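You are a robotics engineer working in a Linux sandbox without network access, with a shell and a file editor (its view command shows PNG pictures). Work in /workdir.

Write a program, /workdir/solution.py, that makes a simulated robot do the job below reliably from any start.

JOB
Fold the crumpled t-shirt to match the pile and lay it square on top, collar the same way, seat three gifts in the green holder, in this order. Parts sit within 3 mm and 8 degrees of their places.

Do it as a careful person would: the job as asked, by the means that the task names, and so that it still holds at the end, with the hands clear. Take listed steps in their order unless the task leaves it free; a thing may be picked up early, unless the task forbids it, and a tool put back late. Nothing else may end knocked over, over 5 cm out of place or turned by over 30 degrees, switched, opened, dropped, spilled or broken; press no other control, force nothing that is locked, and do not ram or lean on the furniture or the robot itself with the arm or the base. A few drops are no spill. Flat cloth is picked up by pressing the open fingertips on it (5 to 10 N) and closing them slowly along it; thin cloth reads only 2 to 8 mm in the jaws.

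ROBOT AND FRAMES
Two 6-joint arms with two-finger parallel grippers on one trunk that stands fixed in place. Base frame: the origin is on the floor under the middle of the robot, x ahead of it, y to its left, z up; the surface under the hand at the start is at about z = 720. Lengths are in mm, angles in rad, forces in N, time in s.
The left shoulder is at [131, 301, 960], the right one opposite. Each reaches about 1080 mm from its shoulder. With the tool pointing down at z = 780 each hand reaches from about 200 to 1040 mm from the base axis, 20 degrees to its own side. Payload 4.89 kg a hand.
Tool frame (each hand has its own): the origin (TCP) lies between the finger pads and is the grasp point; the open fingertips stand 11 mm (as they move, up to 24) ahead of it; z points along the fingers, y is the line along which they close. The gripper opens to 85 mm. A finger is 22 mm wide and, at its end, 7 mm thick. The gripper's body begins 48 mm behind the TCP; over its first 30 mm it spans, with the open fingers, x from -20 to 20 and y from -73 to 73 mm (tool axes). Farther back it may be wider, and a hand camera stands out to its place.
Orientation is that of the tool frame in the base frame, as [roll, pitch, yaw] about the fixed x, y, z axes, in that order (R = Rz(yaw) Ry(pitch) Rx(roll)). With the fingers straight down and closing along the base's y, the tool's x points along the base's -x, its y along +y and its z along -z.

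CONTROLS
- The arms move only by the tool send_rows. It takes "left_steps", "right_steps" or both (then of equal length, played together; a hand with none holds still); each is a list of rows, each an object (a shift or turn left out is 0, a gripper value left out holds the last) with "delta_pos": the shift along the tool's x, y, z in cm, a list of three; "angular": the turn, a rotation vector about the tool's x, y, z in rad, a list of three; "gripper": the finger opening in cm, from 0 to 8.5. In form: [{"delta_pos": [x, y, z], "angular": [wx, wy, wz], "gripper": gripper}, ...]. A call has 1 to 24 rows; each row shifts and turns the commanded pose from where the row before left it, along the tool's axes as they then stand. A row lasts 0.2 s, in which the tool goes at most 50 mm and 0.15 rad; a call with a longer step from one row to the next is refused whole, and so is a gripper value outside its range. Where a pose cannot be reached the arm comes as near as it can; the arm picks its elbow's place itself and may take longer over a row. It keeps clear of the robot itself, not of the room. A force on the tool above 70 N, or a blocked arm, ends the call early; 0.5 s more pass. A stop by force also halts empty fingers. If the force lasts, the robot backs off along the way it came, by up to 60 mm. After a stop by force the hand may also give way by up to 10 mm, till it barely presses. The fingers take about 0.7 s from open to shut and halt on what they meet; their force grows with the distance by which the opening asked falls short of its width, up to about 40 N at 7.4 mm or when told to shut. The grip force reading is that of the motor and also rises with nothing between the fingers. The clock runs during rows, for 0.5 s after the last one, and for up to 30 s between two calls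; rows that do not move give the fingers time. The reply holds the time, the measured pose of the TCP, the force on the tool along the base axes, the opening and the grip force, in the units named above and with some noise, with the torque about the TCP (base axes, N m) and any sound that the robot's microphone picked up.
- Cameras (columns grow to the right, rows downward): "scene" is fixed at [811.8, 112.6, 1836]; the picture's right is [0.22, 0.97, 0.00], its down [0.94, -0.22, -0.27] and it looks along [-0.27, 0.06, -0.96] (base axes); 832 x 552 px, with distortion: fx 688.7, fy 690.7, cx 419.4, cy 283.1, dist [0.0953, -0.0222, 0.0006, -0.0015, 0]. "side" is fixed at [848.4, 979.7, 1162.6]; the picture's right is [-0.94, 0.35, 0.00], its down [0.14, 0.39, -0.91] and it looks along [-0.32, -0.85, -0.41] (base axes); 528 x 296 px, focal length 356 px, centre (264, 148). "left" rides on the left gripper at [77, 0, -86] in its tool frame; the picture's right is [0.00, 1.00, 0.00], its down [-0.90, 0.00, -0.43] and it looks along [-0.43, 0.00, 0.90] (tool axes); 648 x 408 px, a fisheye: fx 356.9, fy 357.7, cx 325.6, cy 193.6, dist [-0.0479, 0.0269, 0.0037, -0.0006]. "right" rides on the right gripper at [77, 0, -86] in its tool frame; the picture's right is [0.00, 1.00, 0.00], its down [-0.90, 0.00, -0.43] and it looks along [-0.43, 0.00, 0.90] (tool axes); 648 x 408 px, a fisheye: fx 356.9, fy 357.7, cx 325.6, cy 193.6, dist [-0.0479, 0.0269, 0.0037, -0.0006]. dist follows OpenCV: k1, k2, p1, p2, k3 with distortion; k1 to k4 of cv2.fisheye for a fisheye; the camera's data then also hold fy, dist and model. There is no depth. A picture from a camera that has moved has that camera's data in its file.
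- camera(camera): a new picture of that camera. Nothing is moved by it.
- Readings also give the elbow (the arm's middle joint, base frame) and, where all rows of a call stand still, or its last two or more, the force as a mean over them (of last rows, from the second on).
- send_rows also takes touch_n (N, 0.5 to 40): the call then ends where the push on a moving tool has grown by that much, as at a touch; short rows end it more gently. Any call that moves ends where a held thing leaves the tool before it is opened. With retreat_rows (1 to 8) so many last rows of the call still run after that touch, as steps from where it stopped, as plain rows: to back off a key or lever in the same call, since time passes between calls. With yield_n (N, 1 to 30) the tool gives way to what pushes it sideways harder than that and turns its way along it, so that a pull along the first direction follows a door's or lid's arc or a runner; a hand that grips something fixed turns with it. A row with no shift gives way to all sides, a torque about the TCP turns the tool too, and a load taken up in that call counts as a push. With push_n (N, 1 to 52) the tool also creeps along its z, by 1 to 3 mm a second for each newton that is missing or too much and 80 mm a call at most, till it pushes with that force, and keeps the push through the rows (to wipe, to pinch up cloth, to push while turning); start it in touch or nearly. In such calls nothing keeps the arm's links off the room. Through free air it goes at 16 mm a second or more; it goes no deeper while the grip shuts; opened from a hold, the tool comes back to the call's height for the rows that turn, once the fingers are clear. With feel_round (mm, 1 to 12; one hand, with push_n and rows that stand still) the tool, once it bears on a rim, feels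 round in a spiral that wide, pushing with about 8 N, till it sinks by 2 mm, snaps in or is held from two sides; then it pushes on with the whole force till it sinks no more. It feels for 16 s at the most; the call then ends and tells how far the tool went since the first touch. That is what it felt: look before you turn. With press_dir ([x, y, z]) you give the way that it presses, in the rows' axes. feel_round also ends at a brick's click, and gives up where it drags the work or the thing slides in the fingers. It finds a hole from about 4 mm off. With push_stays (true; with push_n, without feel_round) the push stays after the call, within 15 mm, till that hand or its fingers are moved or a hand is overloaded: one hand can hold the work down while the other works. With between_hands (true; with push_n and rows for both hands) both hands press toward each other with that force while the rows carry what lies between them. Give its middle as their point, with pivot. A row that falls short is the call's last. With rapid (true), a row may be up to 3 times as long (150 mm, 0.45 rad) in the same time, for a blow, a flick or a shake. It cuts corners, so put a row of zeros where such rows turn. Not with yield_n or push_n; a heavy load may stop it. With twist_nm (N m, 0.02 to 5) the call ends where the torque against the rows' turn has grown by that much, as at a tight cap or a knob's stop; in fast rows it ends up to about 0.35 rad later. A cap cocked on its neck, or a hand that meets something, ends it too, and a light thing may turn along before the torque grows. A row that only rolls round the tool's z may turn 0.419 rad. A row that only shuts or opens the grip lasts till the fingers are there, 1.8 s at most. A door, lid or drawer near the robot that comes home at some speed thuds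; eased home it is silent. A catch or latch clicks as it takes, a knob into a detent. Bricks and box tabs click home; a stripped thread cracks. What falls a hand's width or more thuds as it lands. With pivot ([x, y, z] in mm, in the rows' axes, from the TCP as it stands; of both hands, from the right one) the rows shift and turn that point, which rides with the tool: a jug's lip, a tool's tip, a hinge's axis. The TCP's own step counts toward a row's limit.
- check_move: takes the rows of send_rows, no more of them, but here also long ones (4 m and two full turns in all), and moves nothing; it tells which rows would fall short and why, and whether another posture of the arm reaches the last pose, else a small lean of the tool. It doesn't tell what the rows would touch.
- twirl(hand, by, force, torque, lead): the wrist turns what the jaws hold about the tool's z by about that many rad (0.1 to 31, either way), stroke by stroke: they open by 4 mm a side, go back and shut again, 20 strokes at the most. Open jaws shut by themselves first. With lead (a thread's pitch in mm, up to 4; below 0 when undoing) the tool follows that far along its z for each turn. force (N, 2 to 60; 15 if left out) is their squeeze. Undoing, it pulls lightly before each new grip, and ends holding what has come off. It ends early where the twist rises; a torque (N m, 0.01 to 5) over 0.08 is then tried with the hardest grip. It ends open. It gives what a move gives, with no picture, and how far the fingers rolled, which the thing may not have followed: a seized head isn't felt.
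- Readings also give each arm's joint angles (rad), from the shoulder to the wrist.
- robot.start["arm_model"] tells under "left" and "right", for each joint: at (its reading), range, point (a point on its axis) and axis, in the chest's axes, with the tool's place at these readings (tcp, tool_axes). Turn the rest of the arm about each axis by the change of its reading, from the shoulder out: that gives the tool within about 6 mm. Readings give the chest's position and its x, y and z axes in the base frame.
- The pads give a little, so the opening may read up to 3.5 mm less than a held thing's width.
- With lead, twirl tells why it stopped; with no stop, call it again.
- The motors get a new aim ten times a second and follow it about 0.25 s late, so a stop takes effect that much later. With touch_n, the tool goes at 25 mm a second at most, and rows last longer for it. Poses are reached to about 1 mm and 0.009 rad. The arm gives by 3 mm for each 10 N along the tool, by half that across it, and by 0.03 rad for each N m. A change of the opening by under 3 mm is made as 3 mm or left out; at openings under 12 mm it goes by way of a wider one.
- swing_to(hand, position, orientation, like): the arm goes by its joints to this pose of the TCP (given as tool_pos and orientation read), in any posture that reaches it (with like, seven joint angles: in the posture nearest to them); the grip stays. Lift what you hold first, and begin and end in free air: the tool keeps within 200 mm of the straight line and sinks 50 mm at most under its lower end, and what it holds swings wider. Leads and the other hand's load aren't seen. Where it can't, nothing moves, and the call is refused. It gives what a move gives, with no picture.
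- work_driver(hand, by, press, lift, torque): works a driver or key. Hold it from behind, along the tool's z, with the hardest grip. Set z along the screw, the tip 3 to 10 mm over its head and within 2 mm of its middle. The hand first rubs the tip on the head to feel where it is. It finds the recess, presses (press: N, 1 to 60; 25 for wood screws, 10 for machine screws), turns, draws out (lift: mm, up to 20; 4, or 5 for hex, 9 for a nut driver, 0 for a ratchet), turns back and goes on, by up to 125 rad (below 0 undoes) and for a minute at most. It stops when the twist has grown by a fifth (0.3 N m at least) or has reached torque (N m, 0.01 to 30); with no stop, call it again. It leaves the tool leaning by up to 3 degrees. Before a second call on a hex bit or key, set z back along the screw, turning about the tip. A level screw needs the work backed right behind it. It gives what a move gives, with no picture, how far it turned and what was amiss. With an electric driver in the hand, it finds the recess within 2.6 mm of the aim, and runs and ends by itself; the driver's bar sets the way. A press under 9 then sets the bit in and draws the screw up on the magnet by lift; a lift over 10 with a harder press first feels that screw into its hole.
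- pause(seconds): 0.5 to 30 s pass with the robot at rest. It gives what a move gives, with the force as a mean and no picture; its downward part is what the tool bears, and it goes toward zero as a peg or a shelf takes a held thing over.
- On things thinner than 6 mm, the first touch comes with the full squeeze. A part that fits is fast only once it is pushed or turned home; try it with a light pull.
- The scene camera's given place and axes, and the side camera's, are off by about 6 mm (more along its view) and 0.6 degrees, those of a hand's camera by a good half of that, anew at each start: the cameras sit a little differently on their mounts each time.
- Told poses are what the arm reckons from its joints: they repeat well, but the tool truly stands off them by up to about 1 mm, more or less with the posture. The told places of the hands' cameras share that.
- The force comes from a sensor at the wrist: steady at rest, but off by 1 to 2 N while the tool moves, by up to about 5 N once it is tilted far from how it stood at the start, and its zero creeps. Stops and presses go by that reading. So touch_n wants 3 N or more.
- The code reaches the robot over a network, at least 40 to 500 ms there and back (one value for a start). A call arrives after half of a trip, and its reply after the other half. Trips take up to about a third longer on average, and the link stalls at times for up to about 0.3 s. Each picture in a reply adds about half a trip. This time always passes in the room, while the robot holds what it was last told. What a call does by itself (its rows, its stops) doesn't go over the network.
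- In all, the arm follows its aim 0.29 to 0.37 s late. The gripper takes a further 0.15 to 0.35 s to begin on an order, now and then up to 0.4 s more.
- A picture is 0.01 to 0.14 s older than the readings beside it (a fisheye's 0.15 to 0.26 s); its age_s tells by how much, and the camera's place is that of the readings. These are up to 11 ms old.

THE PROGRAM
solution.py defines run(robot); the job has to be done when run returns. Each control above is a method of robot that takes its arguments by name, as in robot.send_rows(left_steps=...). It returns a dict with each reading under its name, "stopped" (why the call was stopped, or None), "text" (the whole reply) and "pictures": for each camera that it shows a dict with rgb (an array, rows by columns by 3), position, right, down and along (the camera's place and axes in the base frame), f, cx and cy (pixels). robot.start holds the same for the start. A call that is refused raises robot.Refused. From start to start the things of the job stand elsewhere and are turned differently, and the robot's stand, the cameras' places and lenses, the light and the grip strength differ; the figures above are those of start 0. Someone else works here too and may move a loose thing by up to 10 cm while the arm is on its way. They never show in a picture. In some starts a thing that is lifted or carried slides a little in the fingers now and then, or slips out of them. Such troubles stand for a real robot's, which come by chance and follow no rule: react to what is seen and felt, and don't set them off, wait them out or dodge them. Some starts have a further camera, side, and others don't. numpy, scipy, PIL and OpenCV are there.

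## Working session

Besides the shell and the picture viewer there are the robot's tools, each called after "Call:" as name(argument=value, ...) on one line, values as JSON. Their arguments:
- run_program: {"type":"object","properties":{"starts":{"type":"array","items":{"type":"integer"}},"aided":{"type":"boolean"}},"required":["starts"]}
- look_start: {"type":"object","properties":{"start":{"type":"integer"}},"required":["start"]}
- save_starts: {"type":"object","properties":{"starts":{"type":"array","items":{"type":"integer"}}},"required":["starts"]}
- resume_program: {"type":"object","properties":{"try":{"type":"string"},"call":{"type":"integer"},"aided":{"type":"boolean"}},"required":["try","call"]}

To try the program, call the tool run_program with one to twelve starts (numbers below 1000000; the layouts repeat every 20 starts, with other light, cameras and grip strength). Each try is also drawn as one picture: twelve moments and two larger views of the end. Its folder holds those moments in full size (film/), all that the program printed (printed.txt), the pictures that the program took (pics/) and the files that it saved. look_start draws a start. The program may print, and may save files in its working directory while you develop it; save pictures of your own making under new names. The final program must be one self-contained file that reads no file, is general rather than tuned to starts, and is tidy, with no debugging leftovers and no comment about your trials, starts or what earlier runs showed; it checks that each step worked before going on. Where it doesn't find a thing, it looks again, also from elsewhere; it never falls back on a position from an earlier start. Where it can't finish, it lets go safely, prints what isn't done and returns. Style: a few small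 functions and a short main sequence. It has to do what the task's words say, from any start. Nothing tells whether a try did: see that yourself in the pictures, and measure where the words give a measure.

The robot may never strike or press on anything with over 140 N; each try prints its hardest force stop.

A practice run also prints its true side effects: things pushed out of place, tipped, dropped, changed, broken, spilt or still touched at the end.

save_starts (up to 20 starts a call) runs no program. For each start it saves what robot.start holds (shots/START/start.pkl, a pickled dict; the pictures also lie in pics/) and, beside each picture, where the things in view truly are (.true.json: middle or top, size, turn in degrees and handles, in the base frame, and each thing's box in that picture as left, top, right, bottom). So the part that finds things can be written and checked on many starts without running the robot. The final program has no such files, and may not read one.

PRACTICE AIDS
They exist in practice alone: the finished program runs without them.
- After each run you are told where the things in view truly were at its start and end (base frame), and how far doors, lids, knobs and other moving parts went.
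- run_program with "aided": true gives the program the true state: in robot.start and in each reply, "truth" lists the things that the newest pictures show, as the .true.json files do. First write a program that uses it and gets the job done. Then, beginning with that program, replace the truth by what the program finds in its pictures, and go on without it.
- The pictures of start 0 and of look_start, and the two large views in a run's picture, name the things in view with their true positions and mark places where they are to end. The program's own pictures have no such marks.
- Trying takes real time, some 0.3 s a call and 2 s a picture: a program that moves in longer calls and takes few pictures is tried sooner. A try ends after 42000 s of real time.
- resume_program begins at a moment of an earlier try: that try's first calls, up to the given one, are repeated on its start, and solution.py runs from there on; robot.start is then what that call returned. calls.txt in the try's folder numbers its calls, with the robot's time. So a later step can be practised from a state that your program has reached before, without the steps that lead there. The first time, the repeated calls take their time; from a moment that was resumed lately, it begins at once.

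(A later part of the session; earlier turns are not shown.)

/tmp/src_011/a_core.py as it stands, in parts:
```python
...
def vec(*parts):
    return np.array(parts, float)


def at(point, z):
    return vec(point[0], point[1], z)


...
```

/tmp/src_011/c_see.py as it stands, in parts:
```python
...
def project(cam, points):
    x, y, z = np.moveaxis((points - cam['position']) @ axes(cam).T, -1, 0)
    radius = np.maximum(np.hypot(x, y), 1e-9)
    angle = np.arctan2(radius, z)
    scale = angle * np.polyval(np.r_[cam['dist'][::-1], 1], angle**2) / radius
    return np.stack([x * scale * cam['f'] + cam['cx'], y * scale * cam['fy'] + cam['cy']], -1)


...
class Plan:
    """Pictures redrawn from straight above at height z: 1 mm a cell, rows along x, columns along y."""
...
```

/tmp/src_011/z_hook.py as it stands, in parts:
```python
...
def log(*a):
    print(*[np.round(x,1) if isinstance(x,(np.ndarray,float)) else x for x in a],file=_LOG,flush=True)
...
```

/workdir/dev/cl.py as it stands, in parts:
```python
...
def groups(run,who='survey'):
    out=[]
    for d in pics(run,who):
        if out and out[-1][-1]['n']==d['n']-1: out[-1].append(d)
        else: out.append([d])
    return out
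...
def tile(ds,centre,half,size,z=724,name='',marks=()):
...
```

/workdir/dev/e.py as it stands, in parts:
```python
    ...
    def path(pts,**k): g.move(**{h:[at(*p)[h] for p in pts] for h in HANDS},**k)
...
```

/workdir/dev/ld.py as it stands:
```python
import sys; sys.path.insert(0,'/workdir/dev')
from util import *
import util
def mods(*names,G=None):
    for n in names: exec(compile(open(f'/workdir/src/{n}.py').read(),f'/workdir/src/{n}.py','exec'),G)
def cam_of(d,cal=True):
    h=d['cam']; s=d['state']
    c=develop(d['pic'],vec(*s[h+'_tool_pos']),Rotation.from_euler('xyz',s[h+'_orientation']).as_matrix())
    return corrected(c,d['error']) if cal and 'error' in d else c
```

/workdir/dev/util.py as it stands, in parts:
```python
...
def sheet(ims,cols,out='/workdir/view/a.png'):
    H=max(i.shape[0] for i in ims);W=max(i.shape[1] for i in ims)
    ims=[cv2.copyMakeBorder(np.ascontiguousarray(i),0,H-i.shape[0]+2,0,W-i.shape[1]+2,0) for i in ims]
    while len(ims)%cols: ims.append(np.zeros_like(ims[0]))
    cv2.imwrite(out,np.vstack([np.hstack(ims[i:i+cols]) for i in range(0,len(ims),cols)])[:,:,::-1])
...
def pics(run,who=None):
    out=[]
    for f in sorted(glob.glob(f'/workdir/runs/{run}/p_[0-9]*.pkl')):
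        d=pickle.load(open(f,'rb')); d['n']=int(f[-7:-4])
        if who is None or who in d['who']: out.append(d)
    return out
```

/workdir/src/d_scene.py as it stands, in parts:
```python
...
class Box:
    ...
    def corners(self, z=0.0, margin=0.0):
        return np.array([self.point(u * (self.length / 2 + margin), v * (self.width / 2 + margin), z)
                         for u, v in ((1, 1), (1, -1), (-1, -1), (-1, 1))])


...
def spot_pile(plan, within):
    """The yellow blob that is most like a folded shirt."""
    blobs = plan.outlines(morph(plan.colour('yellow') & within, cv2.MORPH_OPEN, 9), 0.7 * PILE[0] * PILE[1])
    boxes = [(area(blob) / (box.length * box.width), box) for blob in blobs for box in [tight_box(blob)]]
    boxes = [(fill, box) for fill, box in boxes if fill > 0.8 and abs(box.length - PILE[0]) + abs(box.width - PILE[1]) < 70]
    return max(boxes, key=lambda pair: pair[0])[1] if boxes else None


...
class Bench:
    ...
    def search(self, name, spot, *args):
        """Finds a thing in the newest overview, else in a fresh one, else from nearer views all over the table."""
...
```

```bash
cd /workdir; cat > dev/dig.sh <<'E'
#!/bin/bash
# digest of a run: dev/dig.sh 012
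for d in /workdir/runs/$1_start*; do echo -n "${d##*start}: "; grep -v '^#\|^gift\|^start\|^end\|^body\|^mid' $d/log.txt | sed 's/^hem \[[^]]*\]/hem/; s/^packet \[[^]]*\]/packet/; s/a motion was stopped: stopped in row//; s/the held thing left the tool.*/SLIP/; s/ fill 1.0//; s/FAILED: /!!/' | cut -c1-90 | uniq | tr '\n' ';' | cut -c1-${2:-900}; echo; done
E
chmod +x dev/dig.sh; dev/dig.sh 012; grep -h '^end' runs/012_*/log.txt | cut -c16-24 | sort | tr '\n' ' '; grep -h '^start' runs/012_start140/log.txt
```

```text
140: span 411.4;hem 14.2 313.6 over 41.2;hem -1.1 300.1 over 9.4;hem -0.4 298.0 over 2.2;MISS ['left'];over {'left': -3, 'right': 2};hem hands 103.4;packet -5.2 232.1 183.9 0.9;far 122.0 tilt 0.0 hang 207.1 half 66.9;neat: over 11.0 logo 16.9 0.1 2506;

141: span 421.6;hem 15.8 319.1 over 37.6;hem -2.2 306.2 over 8.4;hem 0.6 298.0 over 4.6;MISS ['left'];!!a motion was stopped: fell short;span 345.2;!!the shirt does not hang by a corner;span 389.7;hem 26.2 228.5 over 11.6;hem -3.8 305.7 over 5.3;hem -0.4 304.0 over 3.1;over {'left': 2, 'right': -11};hem hands 99.1;packet -1.2 228.2 177.2 0.9;far 120.1 tilt 0.0 hang 203.2 half 64.7;neat: over 23.1 logo 23.2 -5.9 2388;!!the shirt does not lie neatly folded on its pile;

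142: span 419.6;hem 10.0 224.4 over 12.6;hem -3.8 302.7 over 6.5;hem -0.2 303.0 over 6.0;over {'left': 0, 'right': -4};hem hands 88.2;packet -5.0 230.5 180.1 0.9;far 121.3 tilt 0.0 hang 205.5 half 60.0;neat: over 11.9 logo 15.1 -4.8 2482;

143: !! 7 (left hand): SLIP;span 406.7;hem 12.2 316.2 over 52.5;hem -1.3 308.1 over 5.7;hem -0.2 295.0 over 3.0;over {'left': -8, 'right': 3};hem hands 98.2;packet 0.6 226.1 183.5 0.9;far 119.0 tilt 0.0 hang 201.1 half 64.5;neat: over 7.0 logo 27.1 -1.6 2530;!!the toothbrush case was not gripped;

146: span 396.9;hem 12.2 336.6 over 54.7;hem -1.3 307.1 over 5.6;hem -1.3 299.1 over 4.8;MISS ['left'];!!a motion was stopped: fell short;span 401.5;hem 20.6 230.7 over 13.2;hem 0.2 298.0 over 4.7;hem -0.8 292.0 over 3.9;!!the shirt does not lie flat on its front;span 363.5;hem 18.6 232.1 over 13.6;hem -4.5 306.9 over 3.4;hem -0.2 289.0 over 3.0;over {'left': 2, 'right': -3};hem hands 90.3;MISS ['left'];packet 0.0 229.0 185.0 0.9;far 120.5 tilt 0.0 hang 204.0 half 64.4;neat: over 10.3 logo 24.6 5.7 2506;!! 5 (left hand): SLIP;

147: span 433.1;hem 23.1 321.7 over 37.0;hem -1.2 298.1 over 3.7;hem 1.5 297.1 over 3.6;over {'left': 1, 'right': -4};hem hands 108.0;packet -0.0 229.0 181.0 0.9;far 106.5 tilt 5.4 hang 204.0 half 66.5;neat: over 11.6 logo 27.0 2.0 2448;

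148: span 410.7;hem -2.5 316.3 over 66.6;hem -0.2 308.0 over 12.8;hem 0.2 296.0 over 9.1;over {'left': -3, 'right': 4};hem hands 92.0;packet 2.1 224.4 186.8 0.9;far 118.2 tilt 0.0 hang 199.4 half 68.7;neat: over 13.6 logo 12.7 1.7 2635;

151: span 403.8;hem -0.2 318.0 over 56.4;hem 1.7 307.1 over 7.5;hem 0.2 305.0 over 6.5;over {'left': -9, 'right': -3};hem hands 103.0;packet 0.0 232.0 176.0 0.9;far 108.0 tilt 18.0 hang 207.0 half 63.8;neat: over 16.2 logo 13.3 9.1 2522;span 425.9;hem -24.2 324.5 over 37.3;hem 0.5 319.0 over 5.4;hem 1.9 297.2 over 3.2;over {'left': -2, 'right': -10};hem hands 99.1;packet 3.4 224.9 174.0 0.9;far 104.4 tilt 18.0 hang 199.9 half 62.9;neat: over 13.7 logo 22.8 12.2 2702;!!the toothbrush case was not gripped;!!the toothbrush case is not in its pocket;!!the toothpaste was not gripped;!! 12 (left hand): SLIP;!!the sticker roll is not in its pocket;

153: span 407.7;hem -13.3 295.9 over 5.5;hem -1.0 298.0 over 5.6;over {'left': 1, 'right': -2};hem hands 110.3;packet -2.5 229.3 184.6 0.9;far 120.6 tilt 0.0 hang 204.3 half 70.1;neat: over 11.3 logo 18.8 10.8 2441;

154: span 403.4;hem 5.5 291.3 over 45.9;hem -0.6 312.0 over 7.8;hem -0.4 301.0 over 4.1;over {'left': 1, 'right': -4};hem hands 99.1;packet -0.0 221.0 185.0 0.9;far 116.5 tilt 0.0 hang 196.0 half 64.6;neat: over 17.0 logo 13.6 -4.4 2507;span 444.0;hem -16.2 230.1 over 10.0;hem -5.8 317.6 over 7.2;hem 0.4 296.0 over 3.1;over {'left': -5, 'right': -9};hem hands 105.3;packet -1.8 225.6 175.3 0.9;far 118.8 tilt 0.0 hang 200.6 half 63.6;neat: over 16.2 logo 26.4 -5.8 2497;!!the shirt does not lie neatly folded on its pile;

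157: span 421.3;hem 15.3 318.3 over 38.6;hem -2.1 307.2 over 9.3;hem 0.2 299.0 over 4.7;over {'left': -5, 'right': -3};hem hands 106.0;packet 2.3 220.9 183.9 0.9;far 102.5 tilt 13.2 hang 195.9 half 66.9;neat: over 12.3 logo 23.5 -1.1 2473;!! 15 (right hand): SLIP;!! 12 (left hand): SLIP;

159: span 399.7;hem 0.4 315.0 over 61.2;hem 1.7 310.1 over 8.1;hem -1.1 302.1 over 2.1;MISS ['left'];!!a motion was stopped: fell short;span 358.3;hem 20.3 230.3 over 9.7;hem -0.6 310.0 over 2.2;hem 0.6 299.0 over 2.1;!!the shirt does not lie flat on its front;!!the shirt does not lie neatly folded on its pile;

14:01:07  14:01:18  14:01:36  14:02:28  14:04:07  14:05:30  14:06:05  14:06:07  14:22:34  14:33:00  14:34:39  14:39:42  start 140 Fri Jan  1 13:18:57 2027
```

```bash
cd /workdir; cat > dev/tops.py <<'E'
exec(open('/workdir/dev/cl.py').read())
ims=[];ob=[]
for run in sorted(glob.glob(f'/workdir/runs/{sys.argv[1]}_start*')):
    run=os.path.basename(run); ds=pics(run,'lies_neatly'); txt=open(f'/workdir/runs/{run}/log.txt').read()
    for d in ds:
        if 'from_above' in d['who']:
            p=[q for q in pics(run,'measure_pile') if q['n']<d['n']][-1]
            c=vec(*re.search(r'pile \[ *(\S+) +(\S+)',txt).groups(),0)
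            plan=Plan([cam_of(p)],c,200,762); pile=spot_pile(plan,plan.seen); k=pile.corners()
            ims.append(tile([d],pile.centre,150,300,780,f"{run[9:]} #{d['n']}",list(zip(k,np.roll(k,1,0)))))
        else:
            q=project(cam_of(d),at(pile.centre,780)).astype(int); im=d['pic']['rgb']; x=np.clip(q[0]-175,0,298); y=np.clip(q[1]-110,0,208)
            ims[-1]=np.vstack([ims[-1],cv2.resize(im[y:y+175,x:x+350][::-1,::-1],(300,150),interpolation=cv2.INTER_AREA)])
sheet(ims,6)
E
python dev/tops.py 012
```

```text
(no output)
```

View /workdir/view/a.png

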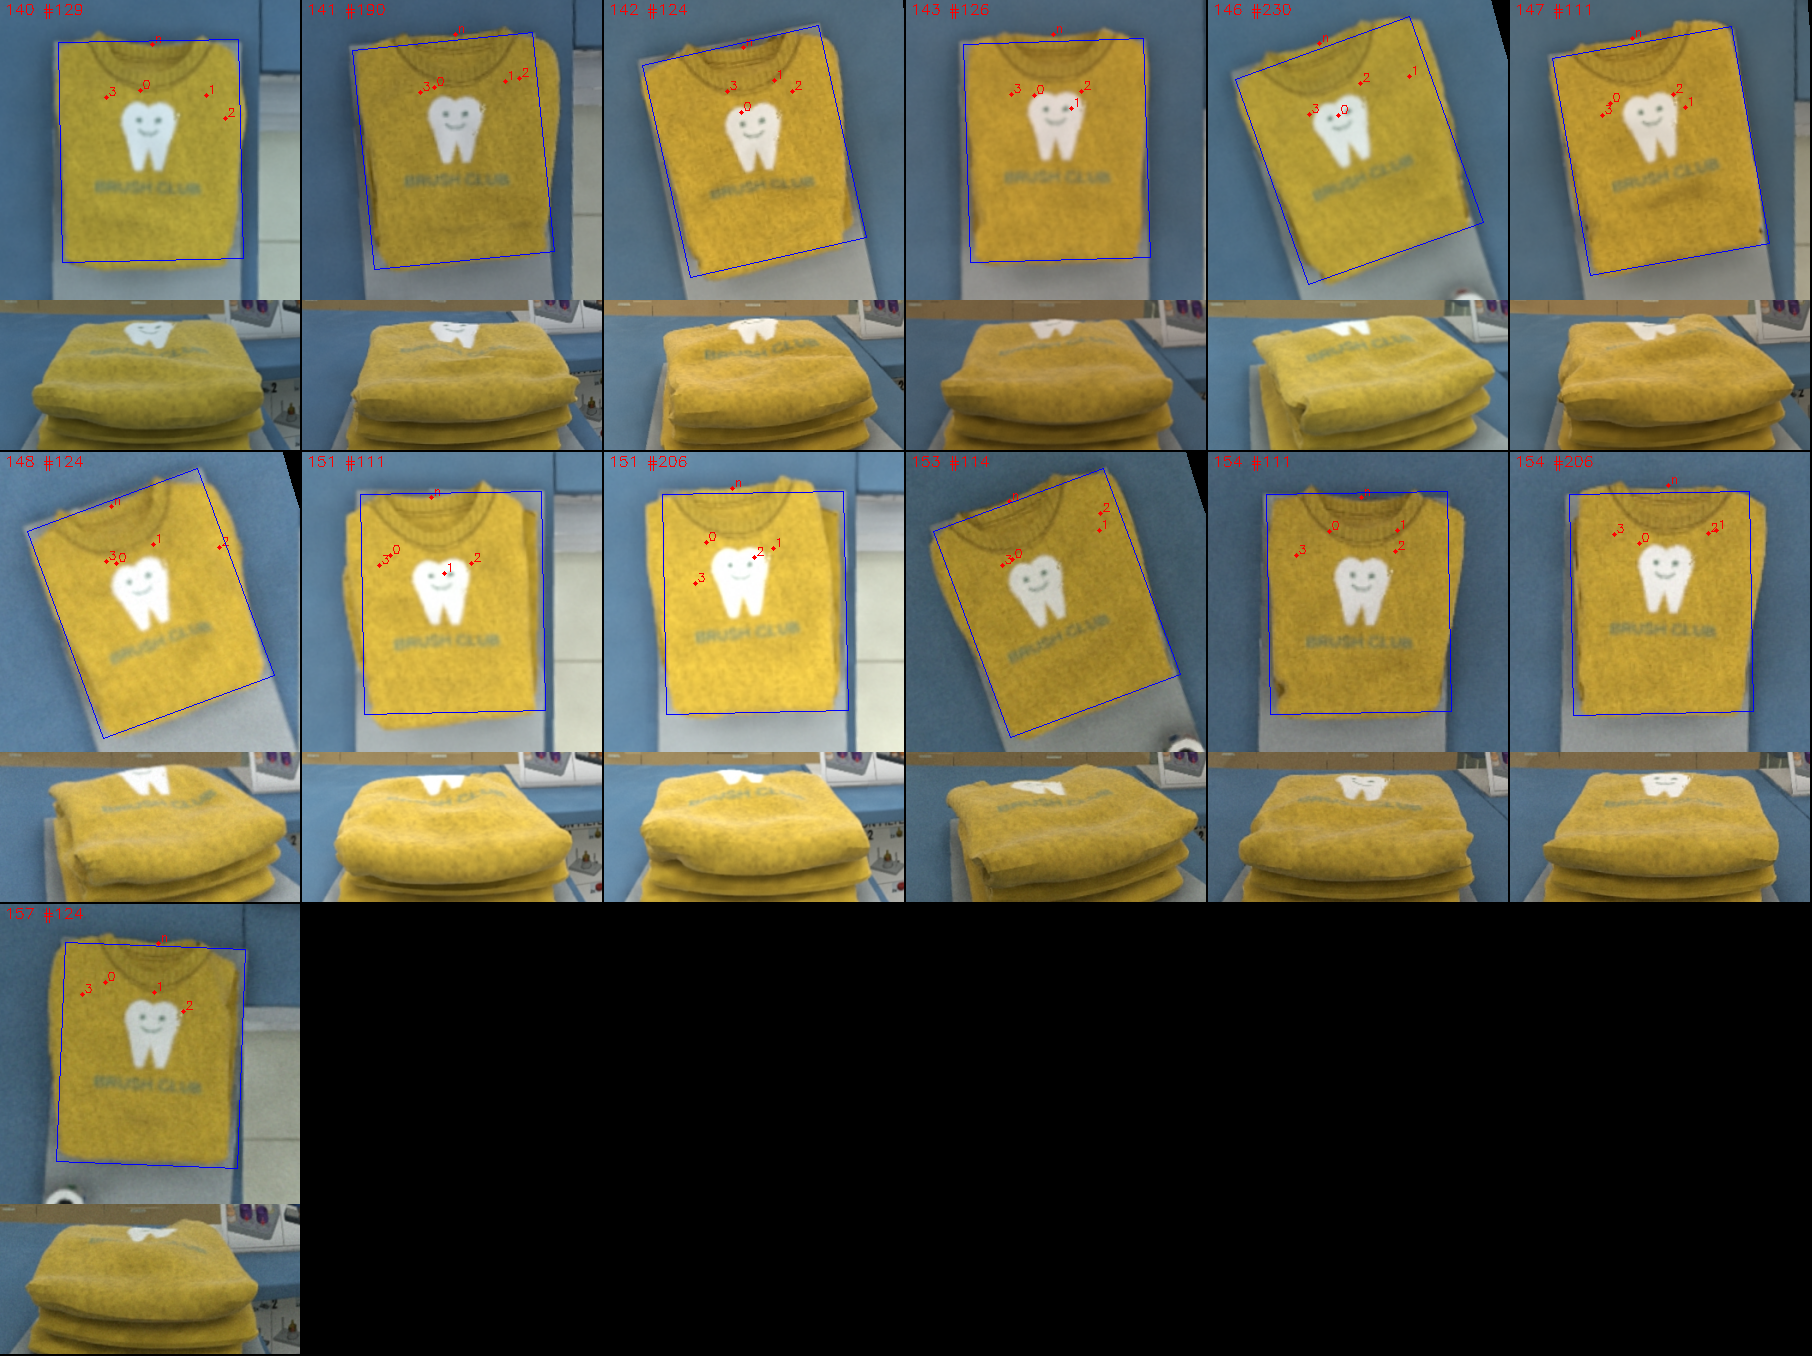

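```bash
cd /workdir; cat mk.sh; wc -l src/*; cat src/a_core.py src/b_rig.py
```

```text
#!/bin/bash
# dev build: ./mk.sh main
cd /workdir; cat src/a_core.py src/b_rig.py src/c_see.py src/d_scene.py src/e_gifts.py src/f_cloth.py src/${1:-x_main}.py src/z_hook.py > solution.py; python -m pyflakes solution.py 2>/dev/null | grep undefined; python -c "compile(open('solution.py').read(),'s','exec')"
   81 src/a_core.py
   79 src/b_rig.py
  135 src/c_see.py
  189 src/d_scene.py
  166 src/e_gifts.py
  334 src/f_cloth.py
   14 src/x_gifts.py
   27 src/x_main.py
   16 src/x_survey.py
   52 src/z_hook.py
 1093 total
"""Fold a crumpled t-shirt onto its pile, then seat three gifts in the green holder."""
import cv2
import numpy as np
from scipy.optimize import least_squares
from scipy.spatial.transform import Rotation, Slerp

TABLE = 720.0
HANDS = ('left', 'right')
SIDE = {'left': 1, 'right': -1}
OTHER = {'left': 'right', 'right': 'left'}
X, Y, UP = np.eye(3)
FINGER = 24.0       # the shut fingertips stand this far ahead of the TCP
REACH = 803.0       # the longest span asked of upper arm and forearm


class Failed(Exception):
    """A step did not work."""


# ---------------------------------------------------------------- geometry

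def vec(*parts):
    return np.array(parts, float)


def at(point, z):
    return vec(point[0], point[1], z)


def unit(v):
    return v / max(np.linalg.norm(v), 1e-9)


def bearing(v):
    return np.degrees(np.arctan2(v[1], v[0]))


def heading(degrees):
    return vec(np.cos(np.radians(degrees)), np.sin(np.radians(degrees)), 0)


def nearest_turn(angle, wish, period=180):
    return wish + (angle - wish + period / 2) % period - period / 2


def down(yaw=0.0, tilt=0.0):
    """Fingers down, camera on the side opposite to yaw; tilt leans the fingers toward yaw."""
    return Rotation.from_euler('ZY', [yaw, -tilt], degrees=True).as_matrix() @ np.diag([-1., 1., -1.])


def arm_base(hand):
    return vec(60, 420 * SIDE[hand], 960)


def stretch(hand, tip, rot):
    """How far upper arm and forearm must span to put the fingertips at tip; 817 mm is straight."""
    wrist = tip - 266 * rot[:, 2] - arm_base(hand)
    out = unit(at(wrist, 0))
    link = unit(np.cross(rot[:, 2], np.cross(UP, out)))
    return np.linalg.norm(out * np.sqrt(max(wrist @ out, 134)**2 - 133**2) + UP * wrist[2] - 100 * link)


def aim(hand, tip, yaw, level=False, least=0):
    """Pose with the fingertips at tip, leaning just enough to reach; level keeps both tips equally high."""
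    out = unit(at(tip - arm_base(hand), 0))
    if level:
        out = heading(yaw) * np.sign(heading(yaw) @ out)
    for lean in np.arange(least, 35 if level else 70):
        rot = Rotation.from_rotvec(np.radians(lean) * np.cross(out, UP)).as_matrix() @ down(yaw)
        if stretch(hand, tip, rot) < REACH:
            break
    return tip + UP * 11 * abs(rot[2, 0]) - FINGER * rot[:, 2], rot


def shortfall(hand, pose):
    return stretch(hand, pose[0] + FINGER * pose[1][:, 2], pose[1]) - REACH


def within_reach(hand, pose):
    """The pose, drawn toward the arm's base as far as needed."""
    return pose[0] - unit(at(pose[0] - arm_base(hand), 0)) * max(shortfall(hand, pose) - 8, 0), pose[1]


# ---------------------------------------------------------------- the robot

class Rig:
    """The robot with its newest readings, moved along poses given in the base frame."""

    def __init__(self, robot):
        self.robot = robot
        self.state = robot.start
        self.error = {hand: np.zeros(6) for hand in HANDS}

    def pose(self, hand):
        rot = Rotation.from_euler('xyz', self.state[hand + '_orientation']).as_matrix()
        return vec(*self.state[hand + '_tool_pos']), rot

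    def tip(self, hand):
        pos, rot = self.pose(hand)
        return pos + FINGER * rot[:, 2] - UP * 11 * abs(rot[2, 0])

    def width(self, hand):
        return self.state[hand + '_width']

    def rows(self, steps, **options):
        self.state = self.robot.send_rows(**{h + '_steps': s for h, s in steps.items()}, **options)
        return self.state['stopped']

    def grip(self, hands, width):
        return self.rows({h: [{'gripper': width / 10}] for h in hands})

    def look(self, hand):
        cam = self.robot.camera(camera=hand)['pictures'][hand]
        return corrected(develop(cam, *self.pose(hand)), self.error[hand])

    def move(self, ways, speed=400, grip=None, rest=0, **options):
        """Take each hand through its list of poses; returns why the motion was stopped, if it was."""
        points = {h: np.array([p for p, _ in [self.pose(h)] + way]) for h, way in ways.items()}
        turns = {h: Rotation.from_matrix([r for _, r in [self.pose(h)] + way]) for h, way in ways.items()}
        legs = [np.maximum(np.linalg.norm(np.diff(points[h], axis=0), axis=1),
                           340 * (turns[h][:-1].inv() * turns[h][1:]).magnitude()) for h in ways]
        knots = np.r_[0, np.cumsum(np.max(legs, axis=0) + 1e-3)]
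        count = int(np.ceil(knots[-1] / (0.2 * speed)))
        count += 2 * (count > 1)
        ease = np.minimum(np.minimum(np.arange(count), np.arange(count)[::-1]) + 1, 3)
        marks = np.minimum(np.cumsum(ease) / ease.sum(), 1) * knots[-1]
        if np.diff(np.r_[0, marks]).max() > 48:
            options['rapid'] = True
        for part in np.array_split(np.r_[marks, [marks[-1]] * rest], (count + rest + 23) // 24):
            steps = {}
            for h in ways:
                spots = np.stack([np.interp(part, knots, axis) for axis in points[h].T], 1)
                poses = [self.pose(h)] + [within_reach(h, pose) for pose in zip(spots, Slerp(knots, turns[h])(part).as_matrix())]
                steps[h] = [{'delta_pos': (r.T @ (q - p) / 10).tolist(),
                             'angular': Rotation.from_matrix(r.T @ s).as_rotvec().tolist(),
                             **({} if grip is None else {'gripper': grip / 10})}
                            for (p, r), (q, s) in zip(poses, poses[1:])]
            stopped = self.rows(steps, **options)
            if stopped:
                return stopped
            if any(np.linalg.norm(self.pose(h)[0] - points[h][-1]) > 12 for h in ways) and part[-1] == marks[-1]:
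                return 'fell short'
        return None

    def go(self, ways, **options):
        """As move, for free air, where a stop means that the step failed."""
        stopped = self.move(ways, **options)
        if stopped:
            raise Failed(f'a motion was stopped: {stopped}')

    def travel(self, goals, clear=TABLE + 130, **options):
        """Take each hand up, across and down to its goal pose, with the TCP at least at clear on the way."""
        def raised(pose):
            return at(pose[0], max(pose[0][2], clear)), pose[1]
        self.go({h: [raised(self.pose(h)), raised(goal), goal] for h, goal in goals.items()}, rest=3, **options)

    def watch(self, poses):
        """The pictures of the open hands from these poses."""
        self.travel(poses, speed=600, grip=85)
        return [self.look(hand) for hand in poses]
```

```bash
cd /workdir; cat src/f_cloth.py
```

```text
# ---------------------------------------------------------------- seeing and handling cloth

class Cloth:
    """The shirt as it lies, seen from above."""

    def __init__(self, plan):
        blobs = plan.outlines(morph(morph(plan.colour('yellow'), cv2.MORPH_CLOSE, 5), cv2.MORPH_OPEN, 5), 3000)
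        if not blobs:
            raise Failed('the shirt was not found')
        self.outline = blobs[0]
        inside = plan.cover(self.outline)
        self.cells = plan.cells[inside]
        self.centre = self.cells.mean(0)
        self.logo = plan.cells[morph(plan.colour('pale') & inside, cv2.MORPH_OPEN, 7)]

    def tip(self, way, outward=0.0):
        """The point that lies farthest along way (and from the middle), and the way into the cloth from there."""
        offsets = self.outline - self.centre
        point = self.outline[np.argmax(offsets @ way + outward * np.linalg.norm(offsets, axis=1))]
        return point, unit(self.cells[np.linalg.norm(self.cells - point, axis=1) < 40].mean(0) - point)

    def edge(self, point, way, width=10):
        """Where the cloth ends along way, in the band of that half width through point."""
        band = self.cells[np.abs((self.cells - point) @ np.cross(UP, way)) < width]
        if not len(band):
            raise Failed('the shirt is out of shape')
        return at(point + way * np.percentile((band - point) @ way, 99.8), TABLE)


def survey(bench, point=None, hands=HANDS, z=TABLE + 4):
    """Looks at the cloth round a point from both sides."""
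    point = bench.lane(240) if point is None else point
    poses = {h: view(h, point + 120 * SIDE[h] * (len(hands) - 1) * Y, 260 + 130 * len(hands), -90 * SIDE[h]) for h in hands}
    cams = bench.rig.watch(poses)
    for cam in cams:
        hide(cam, np.r_[bench.pile.corners(TABLE, 12), bench.pile.corners(PILE[2], 12)])
    return Cloth(Plan(cams, point, 420, z))


def jaw_yaw(hand, point, inward):
    """The yaw that closes most nearly along inward and still lets both fingertips reach the point."""
    out = bearing(point - arm_base(hand))
    for yaw in np.linspace(nearest_turn(bearing(inward) + 90, out), out, 19):
        if shortfall(hand, aim(hand, point, yaw, level=True)) < 3:
            break
    return yaw


def pinch(rig, spots, opening=32, depth=10, askew=0, follow=1, lean=0):
    """Pinches the cloth's edge; spots gives each hand its point there and the way inward. Returns the hands' yaws."""
    yaws = {h: jaw_yaw(h, point, heading(bearing(inward) + askew)) for h, (point, inward) in spots.items()}
    for deeper in (0, 0.4 * opening, 0.8 * opening):
        ways, poses = {}, {}
        for h, (point, inward) in spots.items():
            ways[h] = heading(yaws[h] + 90) * (heading(yaws[h] + 90) @ inward) * follow
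            middle, back = point + (depth + deeper) * inward, 60 * unit(at(arm_base(h) - point, 0))
            poses[h] = [aim(h, middle + offset, yaws[h], True, lean) for offset in (back + 90 * UP, 35 * UP, 3 * UP)]
        rig.go({h: [(at(rig.pose(h)[0], max(rig.pose(h)[0][2], poses[h][0][0][2])), rig.pose(h)[1])] + poses[h][:2] for h in spots},
               speed=550, grip=opening, rest=2)
        rig.move({h: poses[h][2:] for h in spots}, speed=50, touch_n=12)
        # The hand follows the outer finger, so that the inner one stays where it presses.
        rig.rows({h: [{}] * 2 + [{'delta_pos': (rig.pose(h)[1].T @ ways[h] * opening / 60).tolist(), 'gripper': opening * share}
                                 for share in (0.06, 0, 0)] + [{}] for h in spots}, push_n=7)
        spots = {h: spot for h, spot in spots.items() if not holds(rig, h) or rig.state[h + '_grasp_force'] < 2}
        if not spots:
            return yaws
        log('MISS', list(spots))  #dev
        rig.grip(spots, opening)
    raise Failed('the fingers did not catch the cloth')


def holds(rig, hand):
    return 0.8 < rig.width(hand) < 15


def carry(rig, paths, speed=200, lean=0):
    """Takes the pinched cloth along; paths gives each hand its list of fingertip points and yaws."""
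    rig.go({h: [within_reach(h, aim(h, tip, yaw, least=lean)) for tip, yaw in path] for h, path in paths.items()}, speed=speed)
    if not all(holds(rig, h) for h in paths):
        raise Failed('the cloth slipped out of the fingers')


def release(rig, ways, opening=18, stroke=30):
    """Opens a little and leaves along each hand's way, which strokes the pinched edge flat."""
    rig.grip(ways, opening)
    poses = {h: rig.pose(h) for h in ways}
    rig.go({h: [(pos + stroke * ways[h] + z * UP, rot) for z in (6, 60)] for h, (pos, rot) in poses.items()}, speed=200, grip=opening + 6)


def drop_in_lane(bench):
    """Parts the hands and trails the cloth that they still hold down into the lane; returns the way to its loose end."""
    rig = bench.rig
    holding = [h for h in HANDS if holds(rig, h) and rig.tip(h)[2] > TABLE + 20][:1]
    empty = [h for h in HANDS if h not in holding]
    rig.grip(empty, 30)
    for h in empty:
        pos, rot = rig.pose(h)
        rig.move({h: [(pos + 30 * UP, rot)]})
        rig.move({h: [(pos + 40 * UP + 120 * unit(at(bench.rest(h)[0] - pos, 0)), rot)]})
    bench.park(*empty)
    for h in holding:
        rig.move({h: [aim(h, at(rig.tip(h), 1280), 0), aim(h, bench.lane(330, -100 * SIDE[h], 1280), 0)]})
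        rig.move({h: [aim(h, bench.lane(x, y * SIDE[h], z), 0) for x, y, z in ((330, -100, 1200), (70, 150, 780))]}, speed=250)
        rig.grip([h], 40)
        return X - SIDE[h] * Y
    return -Y


# ---------------------------------------------------------------- opening the shirt out

def take_ends(bench, side):
    """Lifts the shirt by a tip on that side and trails it, so that the other hand can take its far end."""
    rig = bench.rig
    cloth = survey(bench)
    bench.park('right')
    point, inward = cloth.tip(side, outward=1)
    # A small, slanting bite takes the tip alone and not what lies next to it.
    pinch(rig, {'left': (at(point, TABLE), inward)}, opening=26, depth=5, askew=-47, follow=0)
    tail, way = bench.lane(270, -140), heading(115)
    carry(rig, {'left': [(at(cloth.centre + (point - cloth.centre) / 2, 1000), -30), (at(cloth.centre, 1300), -30), (at(tail, 1300), -30)]}, 400)
    carry(rig, {'left': [(at(tail, 1240), -30), (at(tail + 360 * way, 1030), 0)]}, 250)
    point, inward = survey(bench, tail + 50 * way, ['right']).tip(-way)
    span = np.linalg.norm(rig.tip('left') - point) - 25
    log('span', span)  #dev
    if span < 350:
        raise Failed('the shirt does not hang by a corner')
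    pinch(rig, {'right': (at(point, TABLE), inward)})
    return min(span, 440)


def take_sleeves(bench, cloth):
    """On a shirt that lies folded along its diagonal, takes the far sleeve and the near one on the other side."""
    far = max(HANDS, key=lambda h: (cloth.tip(X + 0.6 * SIDE[h] * Y)[0] - cloth.centre) @ (X + 0.6 * SIDE[h] * Y))
    tips = {far: cloth.tip(X + 0.6 * SIDE[far] * Y), OTHER[far]: cloth.tip(-0.6 * X - SIDE[far] * Y)}
    pinch(bench.rig, {h: (at(point, TABLE), inward) for h, (point, inward) in tips.items()})
    return min(np.linalg.norm(tips['left'][0] - tips['right'][0]) - 20, 400)


def lay_out(bench, span):
    """Spreads the shirt between the hands and draws it down onto the table toward the robot."""
    rig = bench.rig
    carry(rig, {h: [(at(rig.tip(h), max(rig.tip(h)[2], 950)), 0), (bench.lane(300, SIDE[h] * span / 2, 1150), 0),
                    (bench.lane(390, SIDE[h] * span / 2, 1130), 0)] for h in HANDS}, 350)
    carry(rig, {h: [(bench.lane(x, SIDE[h] * span * share / 2, z), 0)
                    for x, z, share in ((400, 1080, 1), (90, 800, 1), (55, 770, 0.95), (55, 740, 0.85))] for h in HANDS})
    release(rig, {h: SIDE[h] * Y for h in HANDS}, stroke=15)
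    return survey(bench)


def find_hem(cloth):
    """The hem as a box without length, if it lies straight along the cloth's far side."""
    left, right = [cloth.tip(X + side * Y)[0] for side in (1, -1)]
    hem = Box((left + right) / 2, bearing(left - right) - 90, 0, np.linalg.norm(left - right))
    u, v = hem.local(cloth.cells)
    filled = np.sum((u > -90) & (u < -10) & (np.abs(v) < hem.width / 2 - 10)) / (80 * (hem.width - 20))
    log('hem', hem.centre, hem.yaw, hem.width, 'over', u.max(), 'fill', round(filled, 2))  #dev
    return hem if 255 < hem.width < 335 and abs(hem.yaw) < 35 and u.max() < 22 and filled > 0.9 else None


def lay_by_hem(bench, hem):
    """Hangs the shirt by its hem in front of the table and draws it over the edge, which smooths it."""
    rig = bench.rig
    pinch(rig, {h: (hem.point(-16, SIDE[h] * hem.width / 2, TABLE), -SIDE[h] * hem.across) for h in HANDS})
    half = min(hem.width / 2 - 16, 134)
    for path, speed in ((((280, 900), (50, 1120), (-40, 1170)), 350), (((-40, 1000), (130, 860), (366, 770), (426, 730)), 200)):
        carry(rig, {h: [(bench.lane(x, SIDE[h] * half, z), 0) for x, z in path] for h in HANDS}, speed)
    release(rig, {h: SIDE[h] * Y for h in HANDS})
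    return survey(bench)


def find_body(cloth):
    """The box from collar to hem, if the shirt lies flat with its hem on the far side."""
    hem = find_hem(cloth)
    if not hem:
        return None
    u, v = hem.local(cloth.cells)
    neck = hem.point(u.min(), np.mean(np.percentile(v[u < u.min() + 45], [2, 98])))
    body = Box((neck + hem.centre) / 2, bearing(hem.centre - neck), -u.min(), hem.width)
    u, v = body.local(cloth.cells)
    filled = np.sum((np.abs(u - 25) < 175) & (np.abs(v) < 145)) / (350 * 290)
    log('body', body.centre, body.yaw, body.length, body.width, 'fill', round(filled, 3), 'logo', len(cloth.logo))  #dev
    return body if 405 < body.length < 460 and filled > 0.975 and abs(body.yaw - hem.yaw) < 6 else None


def open_out(bench, side):
    """Lays the shirt flat on its front, with the collar toward the robot."""
    cloth = lay_out(bench, take_ends(bench, side))
    for _ in range(2):
        if not find_hem(cloth):
            cloth = lay_out(bench, take_sleeves(bench, cloth))
    for _ in range(2):
        hem = find_hem(cloth)
        if not hem or len(cloth.logo) > 1000:
            break
        cloth = lay_by_hem(bench, hem)
        body = find_body(cloth)
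        if body and len(cloth.logo) < 1000:
            return cloth, body
    raise Failed('the shirt does not lie flat on its front')


# ---------------------------------------------------------------- folding and stacking

CREASE = 91         # the side folds lie this far from the shirt's middle at the shoulders


def fold(rig, spots, crease, way, height, lean=0):
    """Turns the cloth at spots over, along way, about the line through crease."""
    yaws = pinch(rig, spots, lean=lean)
    paths = {}
    for h, yaw in yaws.items():
        start, turn = rig.tip(h), 2 * (nearest_turn(bearing(way) + 90, yaw) - yaw)
        half = (crease - start) @ way
        paths[h] = [(at(start + way * half * (1 - np.cos(a)), TABLE + height * a / np.pi + (0.6 * half + 10) * np.sin(a)), yaw + turn * a / np.pi)
                    for a in np.linspace(0, np.pi, 9)[1:]]
    carry(rig, paths, 170, lean)
    release(rig, {h: way for h in spots})


def fold_side(bench, cloth, body, hand):
    """Folds in one side by its corner of the hem and its shoulder; the flap is deeper at the hem, so that it stays shut."""
    out = SIDE[hand] * body.across
    hem, shoulder = body.point(body.length / 2 - 22, 0), body.point(body.length / 2 - 362, 0)
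    way = -unit(out + body.along * (CREASE - HEM_CREASE) / 340)
    spots = {hand: (cloth.edge(hem, out), way), OTHER[hand]: (cloth.edge(shoulder, out, 5), way)}
    fold(bench.rig, spots, shoulder + CREASE * out, way, 14, lean=25)


def tuck_in(bench, body):
    """Folds in what still sticks out at the sides."""
    for _ in range(4):
        cloth = survey(bench, at(body.centre, TABLE))
        over = {h: (cloth.tip(SIDE[h] * body.across)[0] - body.centre) @ body.across * SIDE[h] - CREASE for h in HANDS}
        hand = max(over, key=over.get)
        log('over', {h: round(o) for h, o in over.items()})  #dev
        if over[hand] < 15:
            return cloth
        out = SIDE[hand] * body.across
        fold(bench.rig, {hand: (at(cloth.tip(out)[0], TABLE), -out)}, body.centre + min(CREASE, CREASE + over[hand] - 38) * out, -out, 18)
    raise Failed('the sides did not stay folded')


def fold_half(bench, cloth, body):
    """Folds the hem up to the shoulders."""
    hem = body.point(body.length / 2 - 30, 0)
    inner = {h: cloth.edge(hem, SIDE[h] * body.across) - 20 * SIDE[h] * body.across for h in HANDS}
    spots = {h: (cloth.edge(inner[h], body.along), -body.along) for h in HANDS}
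    log('hem hands', np.linalg.norm(inner['left'] - inner['right']))  #dev
    fold(bench.rig, spots, body.point(HALF, 0), -body.along, 24, lean=24)


def find_packet(bench, body):
    """The folded shirt and its box."""
    cloth = survey(bench, body.point(-100, 0, TABLE), z=TABLE + 10)
    box = tight_box(cloth.outline, body.yaw)
    log('packet', box.centre, box.yaw, box.length, box.width, round(len(cloth.cells) / box.length / box.width, 2))  #dev
    if abs(box.length - PILE[0]) > 25 or abs(box.width - PILE[1]) > 25 or len(cloth.cells) < 0.82 * box.length * box.width:
        raise Failed('the folded shirt does not match the pile')
    return cloth, box


def stack(bench, cloth, packet):
    """Lifts the packet by its fold and draws it down onto the pile from the far end, which brings the collar on top."""
    rig, pile = bench.rig, bench.pile
    fold_end = packet.point(packet.length / 2 - 30, 0)
    inner = {h: cloth.edge(fold_end, SIDE[h] * packet.across) - 19 * SIDE[h] * packet.across for h in HANDS}
    pinch(rig, {h: (cloth.edge(inner[h], packet.along), -packet.along) for h in HANDS}, opening=42, depth=13, lean=18)
    half = np.linalg.norm(rig.tip('left') - rig.tip('right')) / 2
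    hang, near = packet.length - 25, 25 - packet.length / 2

    def held(box, u, z, tilt=0.0, curl=0.0):
        """Both hands' places; tilt swings the top of the hanging packet to the left."""
        span = half * np.sinc(curl / 180)
        return {h: (box.point(u + 0.006 * curl * half, hang * np.sin(tilt) + SIDE[h] * span * np.cos(tilt), z - SIDE[h] * span * np.sin(tilt)),
                    box.yaw - (90 + curl) * SIDE[h]) for h in HANDS}

    def paths(*places):
        return {h: [place[h] for place in places] for h in HANDS}
    for far, tilt in [(near + hang + 6 - min(k, 14), 0.005 * max(k - 6, 0)) for k in range(70)]:
        if shortfall('left', aim('left', *held(pile, far, 980, tilt, CURL)['left'])) < 8:
            break
    log('far', far, 'tilt', np.degrees(tilt), 'hang', hang, 'half', half)  #dev
    carry(rig, paths(held(packet, packet.length / 2 - 80, 830, 0, CURL), held(packet, 50 - packet.length / 2, 950, 0, CURL),
                     held(packet, 50 - packet.length / 2, 1020, 0, CURL), held(pile, far, PILE[2] + hang + 40, tilt, CURL)), 250, 18)
    rig.look('right')  #dev
    carry(rig, paths(held(pile, far, PILE[2] + hang - 8, tilt, CURL), held(pile, near + 45, PILE[2] + 40, tilt / 5),
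                     held(pile, near, PILE[2] + 14)), 120, 18)
    release(rig, {h: -pile.along for h in HANDS}, 24, 36)


def lies_neatly(bench):
    """Whether the shirt lies on the pile with its print up and in the middle, and with nothing sticking out."""
    bench.park('left')
    pile, cloth = bench.pile, Cloth(from_above(bench.rig, 'right', bench.pile, PILE[2] + 10, 470))
    if len(cloth.logo) < 1000:
        return False
    u, v = pile.local(cloth.outline)
    over = max(np.abs(u).max() - pile.length / 2, np.abs(v).max() - pile.width / 2)
    u, v = np.mean(pile.local(cloth.logo), axis=1)
    log('neat: over', over, 'logo', u, v, len(cloth.logo))  #dev
    bench.rig.watch({'right': view('right', at(bench.pile.centre, 780), 300, 0, 55)})  #dev
    return over < 16 and abs(v) < 15 and 8 < u < 50


def take_off(bench):
    """Lifts the shirt off the pile by its collar."""
    pile = bench.pile
    pinch(bench.rig, {'right': (pile.point(pile.length / 2 - 60, 0, PILE[2]), pile.across)}, follow=0)
    carry(bench.rig, {'right': [(pile.point(0, 0, 1000), 0)]})


def do_shirt(bench):
    """Folds the shirt and stacks it; after a step that failed, it is opened out anew."""
    side = 0.25 * Y
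    for _ in range(9):
        if bench.rig.state['clock'] > CAP[0]: break  #dev
        try:
            cloth, body = open_out(bench, side)
            fold_side(bench, cloth, body, 'left')
            fold_side(bench, survey(bench, at(body.centre, TABLE)), body, 'right')
            fold_half(bench, tuck_in(bench, body), body)
            bench.park('left')
            bench.measure_pile()
            stack(bench, *find_packet(bench, body))
            if lies_neatly(bench):
                return
            if bench.rig.state['clock'] > CAP[0]: break  #dev
            take_off(bench)
        except Failed:
            pass
        side = drop_in_lane(bench)
    raise Failed('the shirt does not lie neatly folded on its pile')
```

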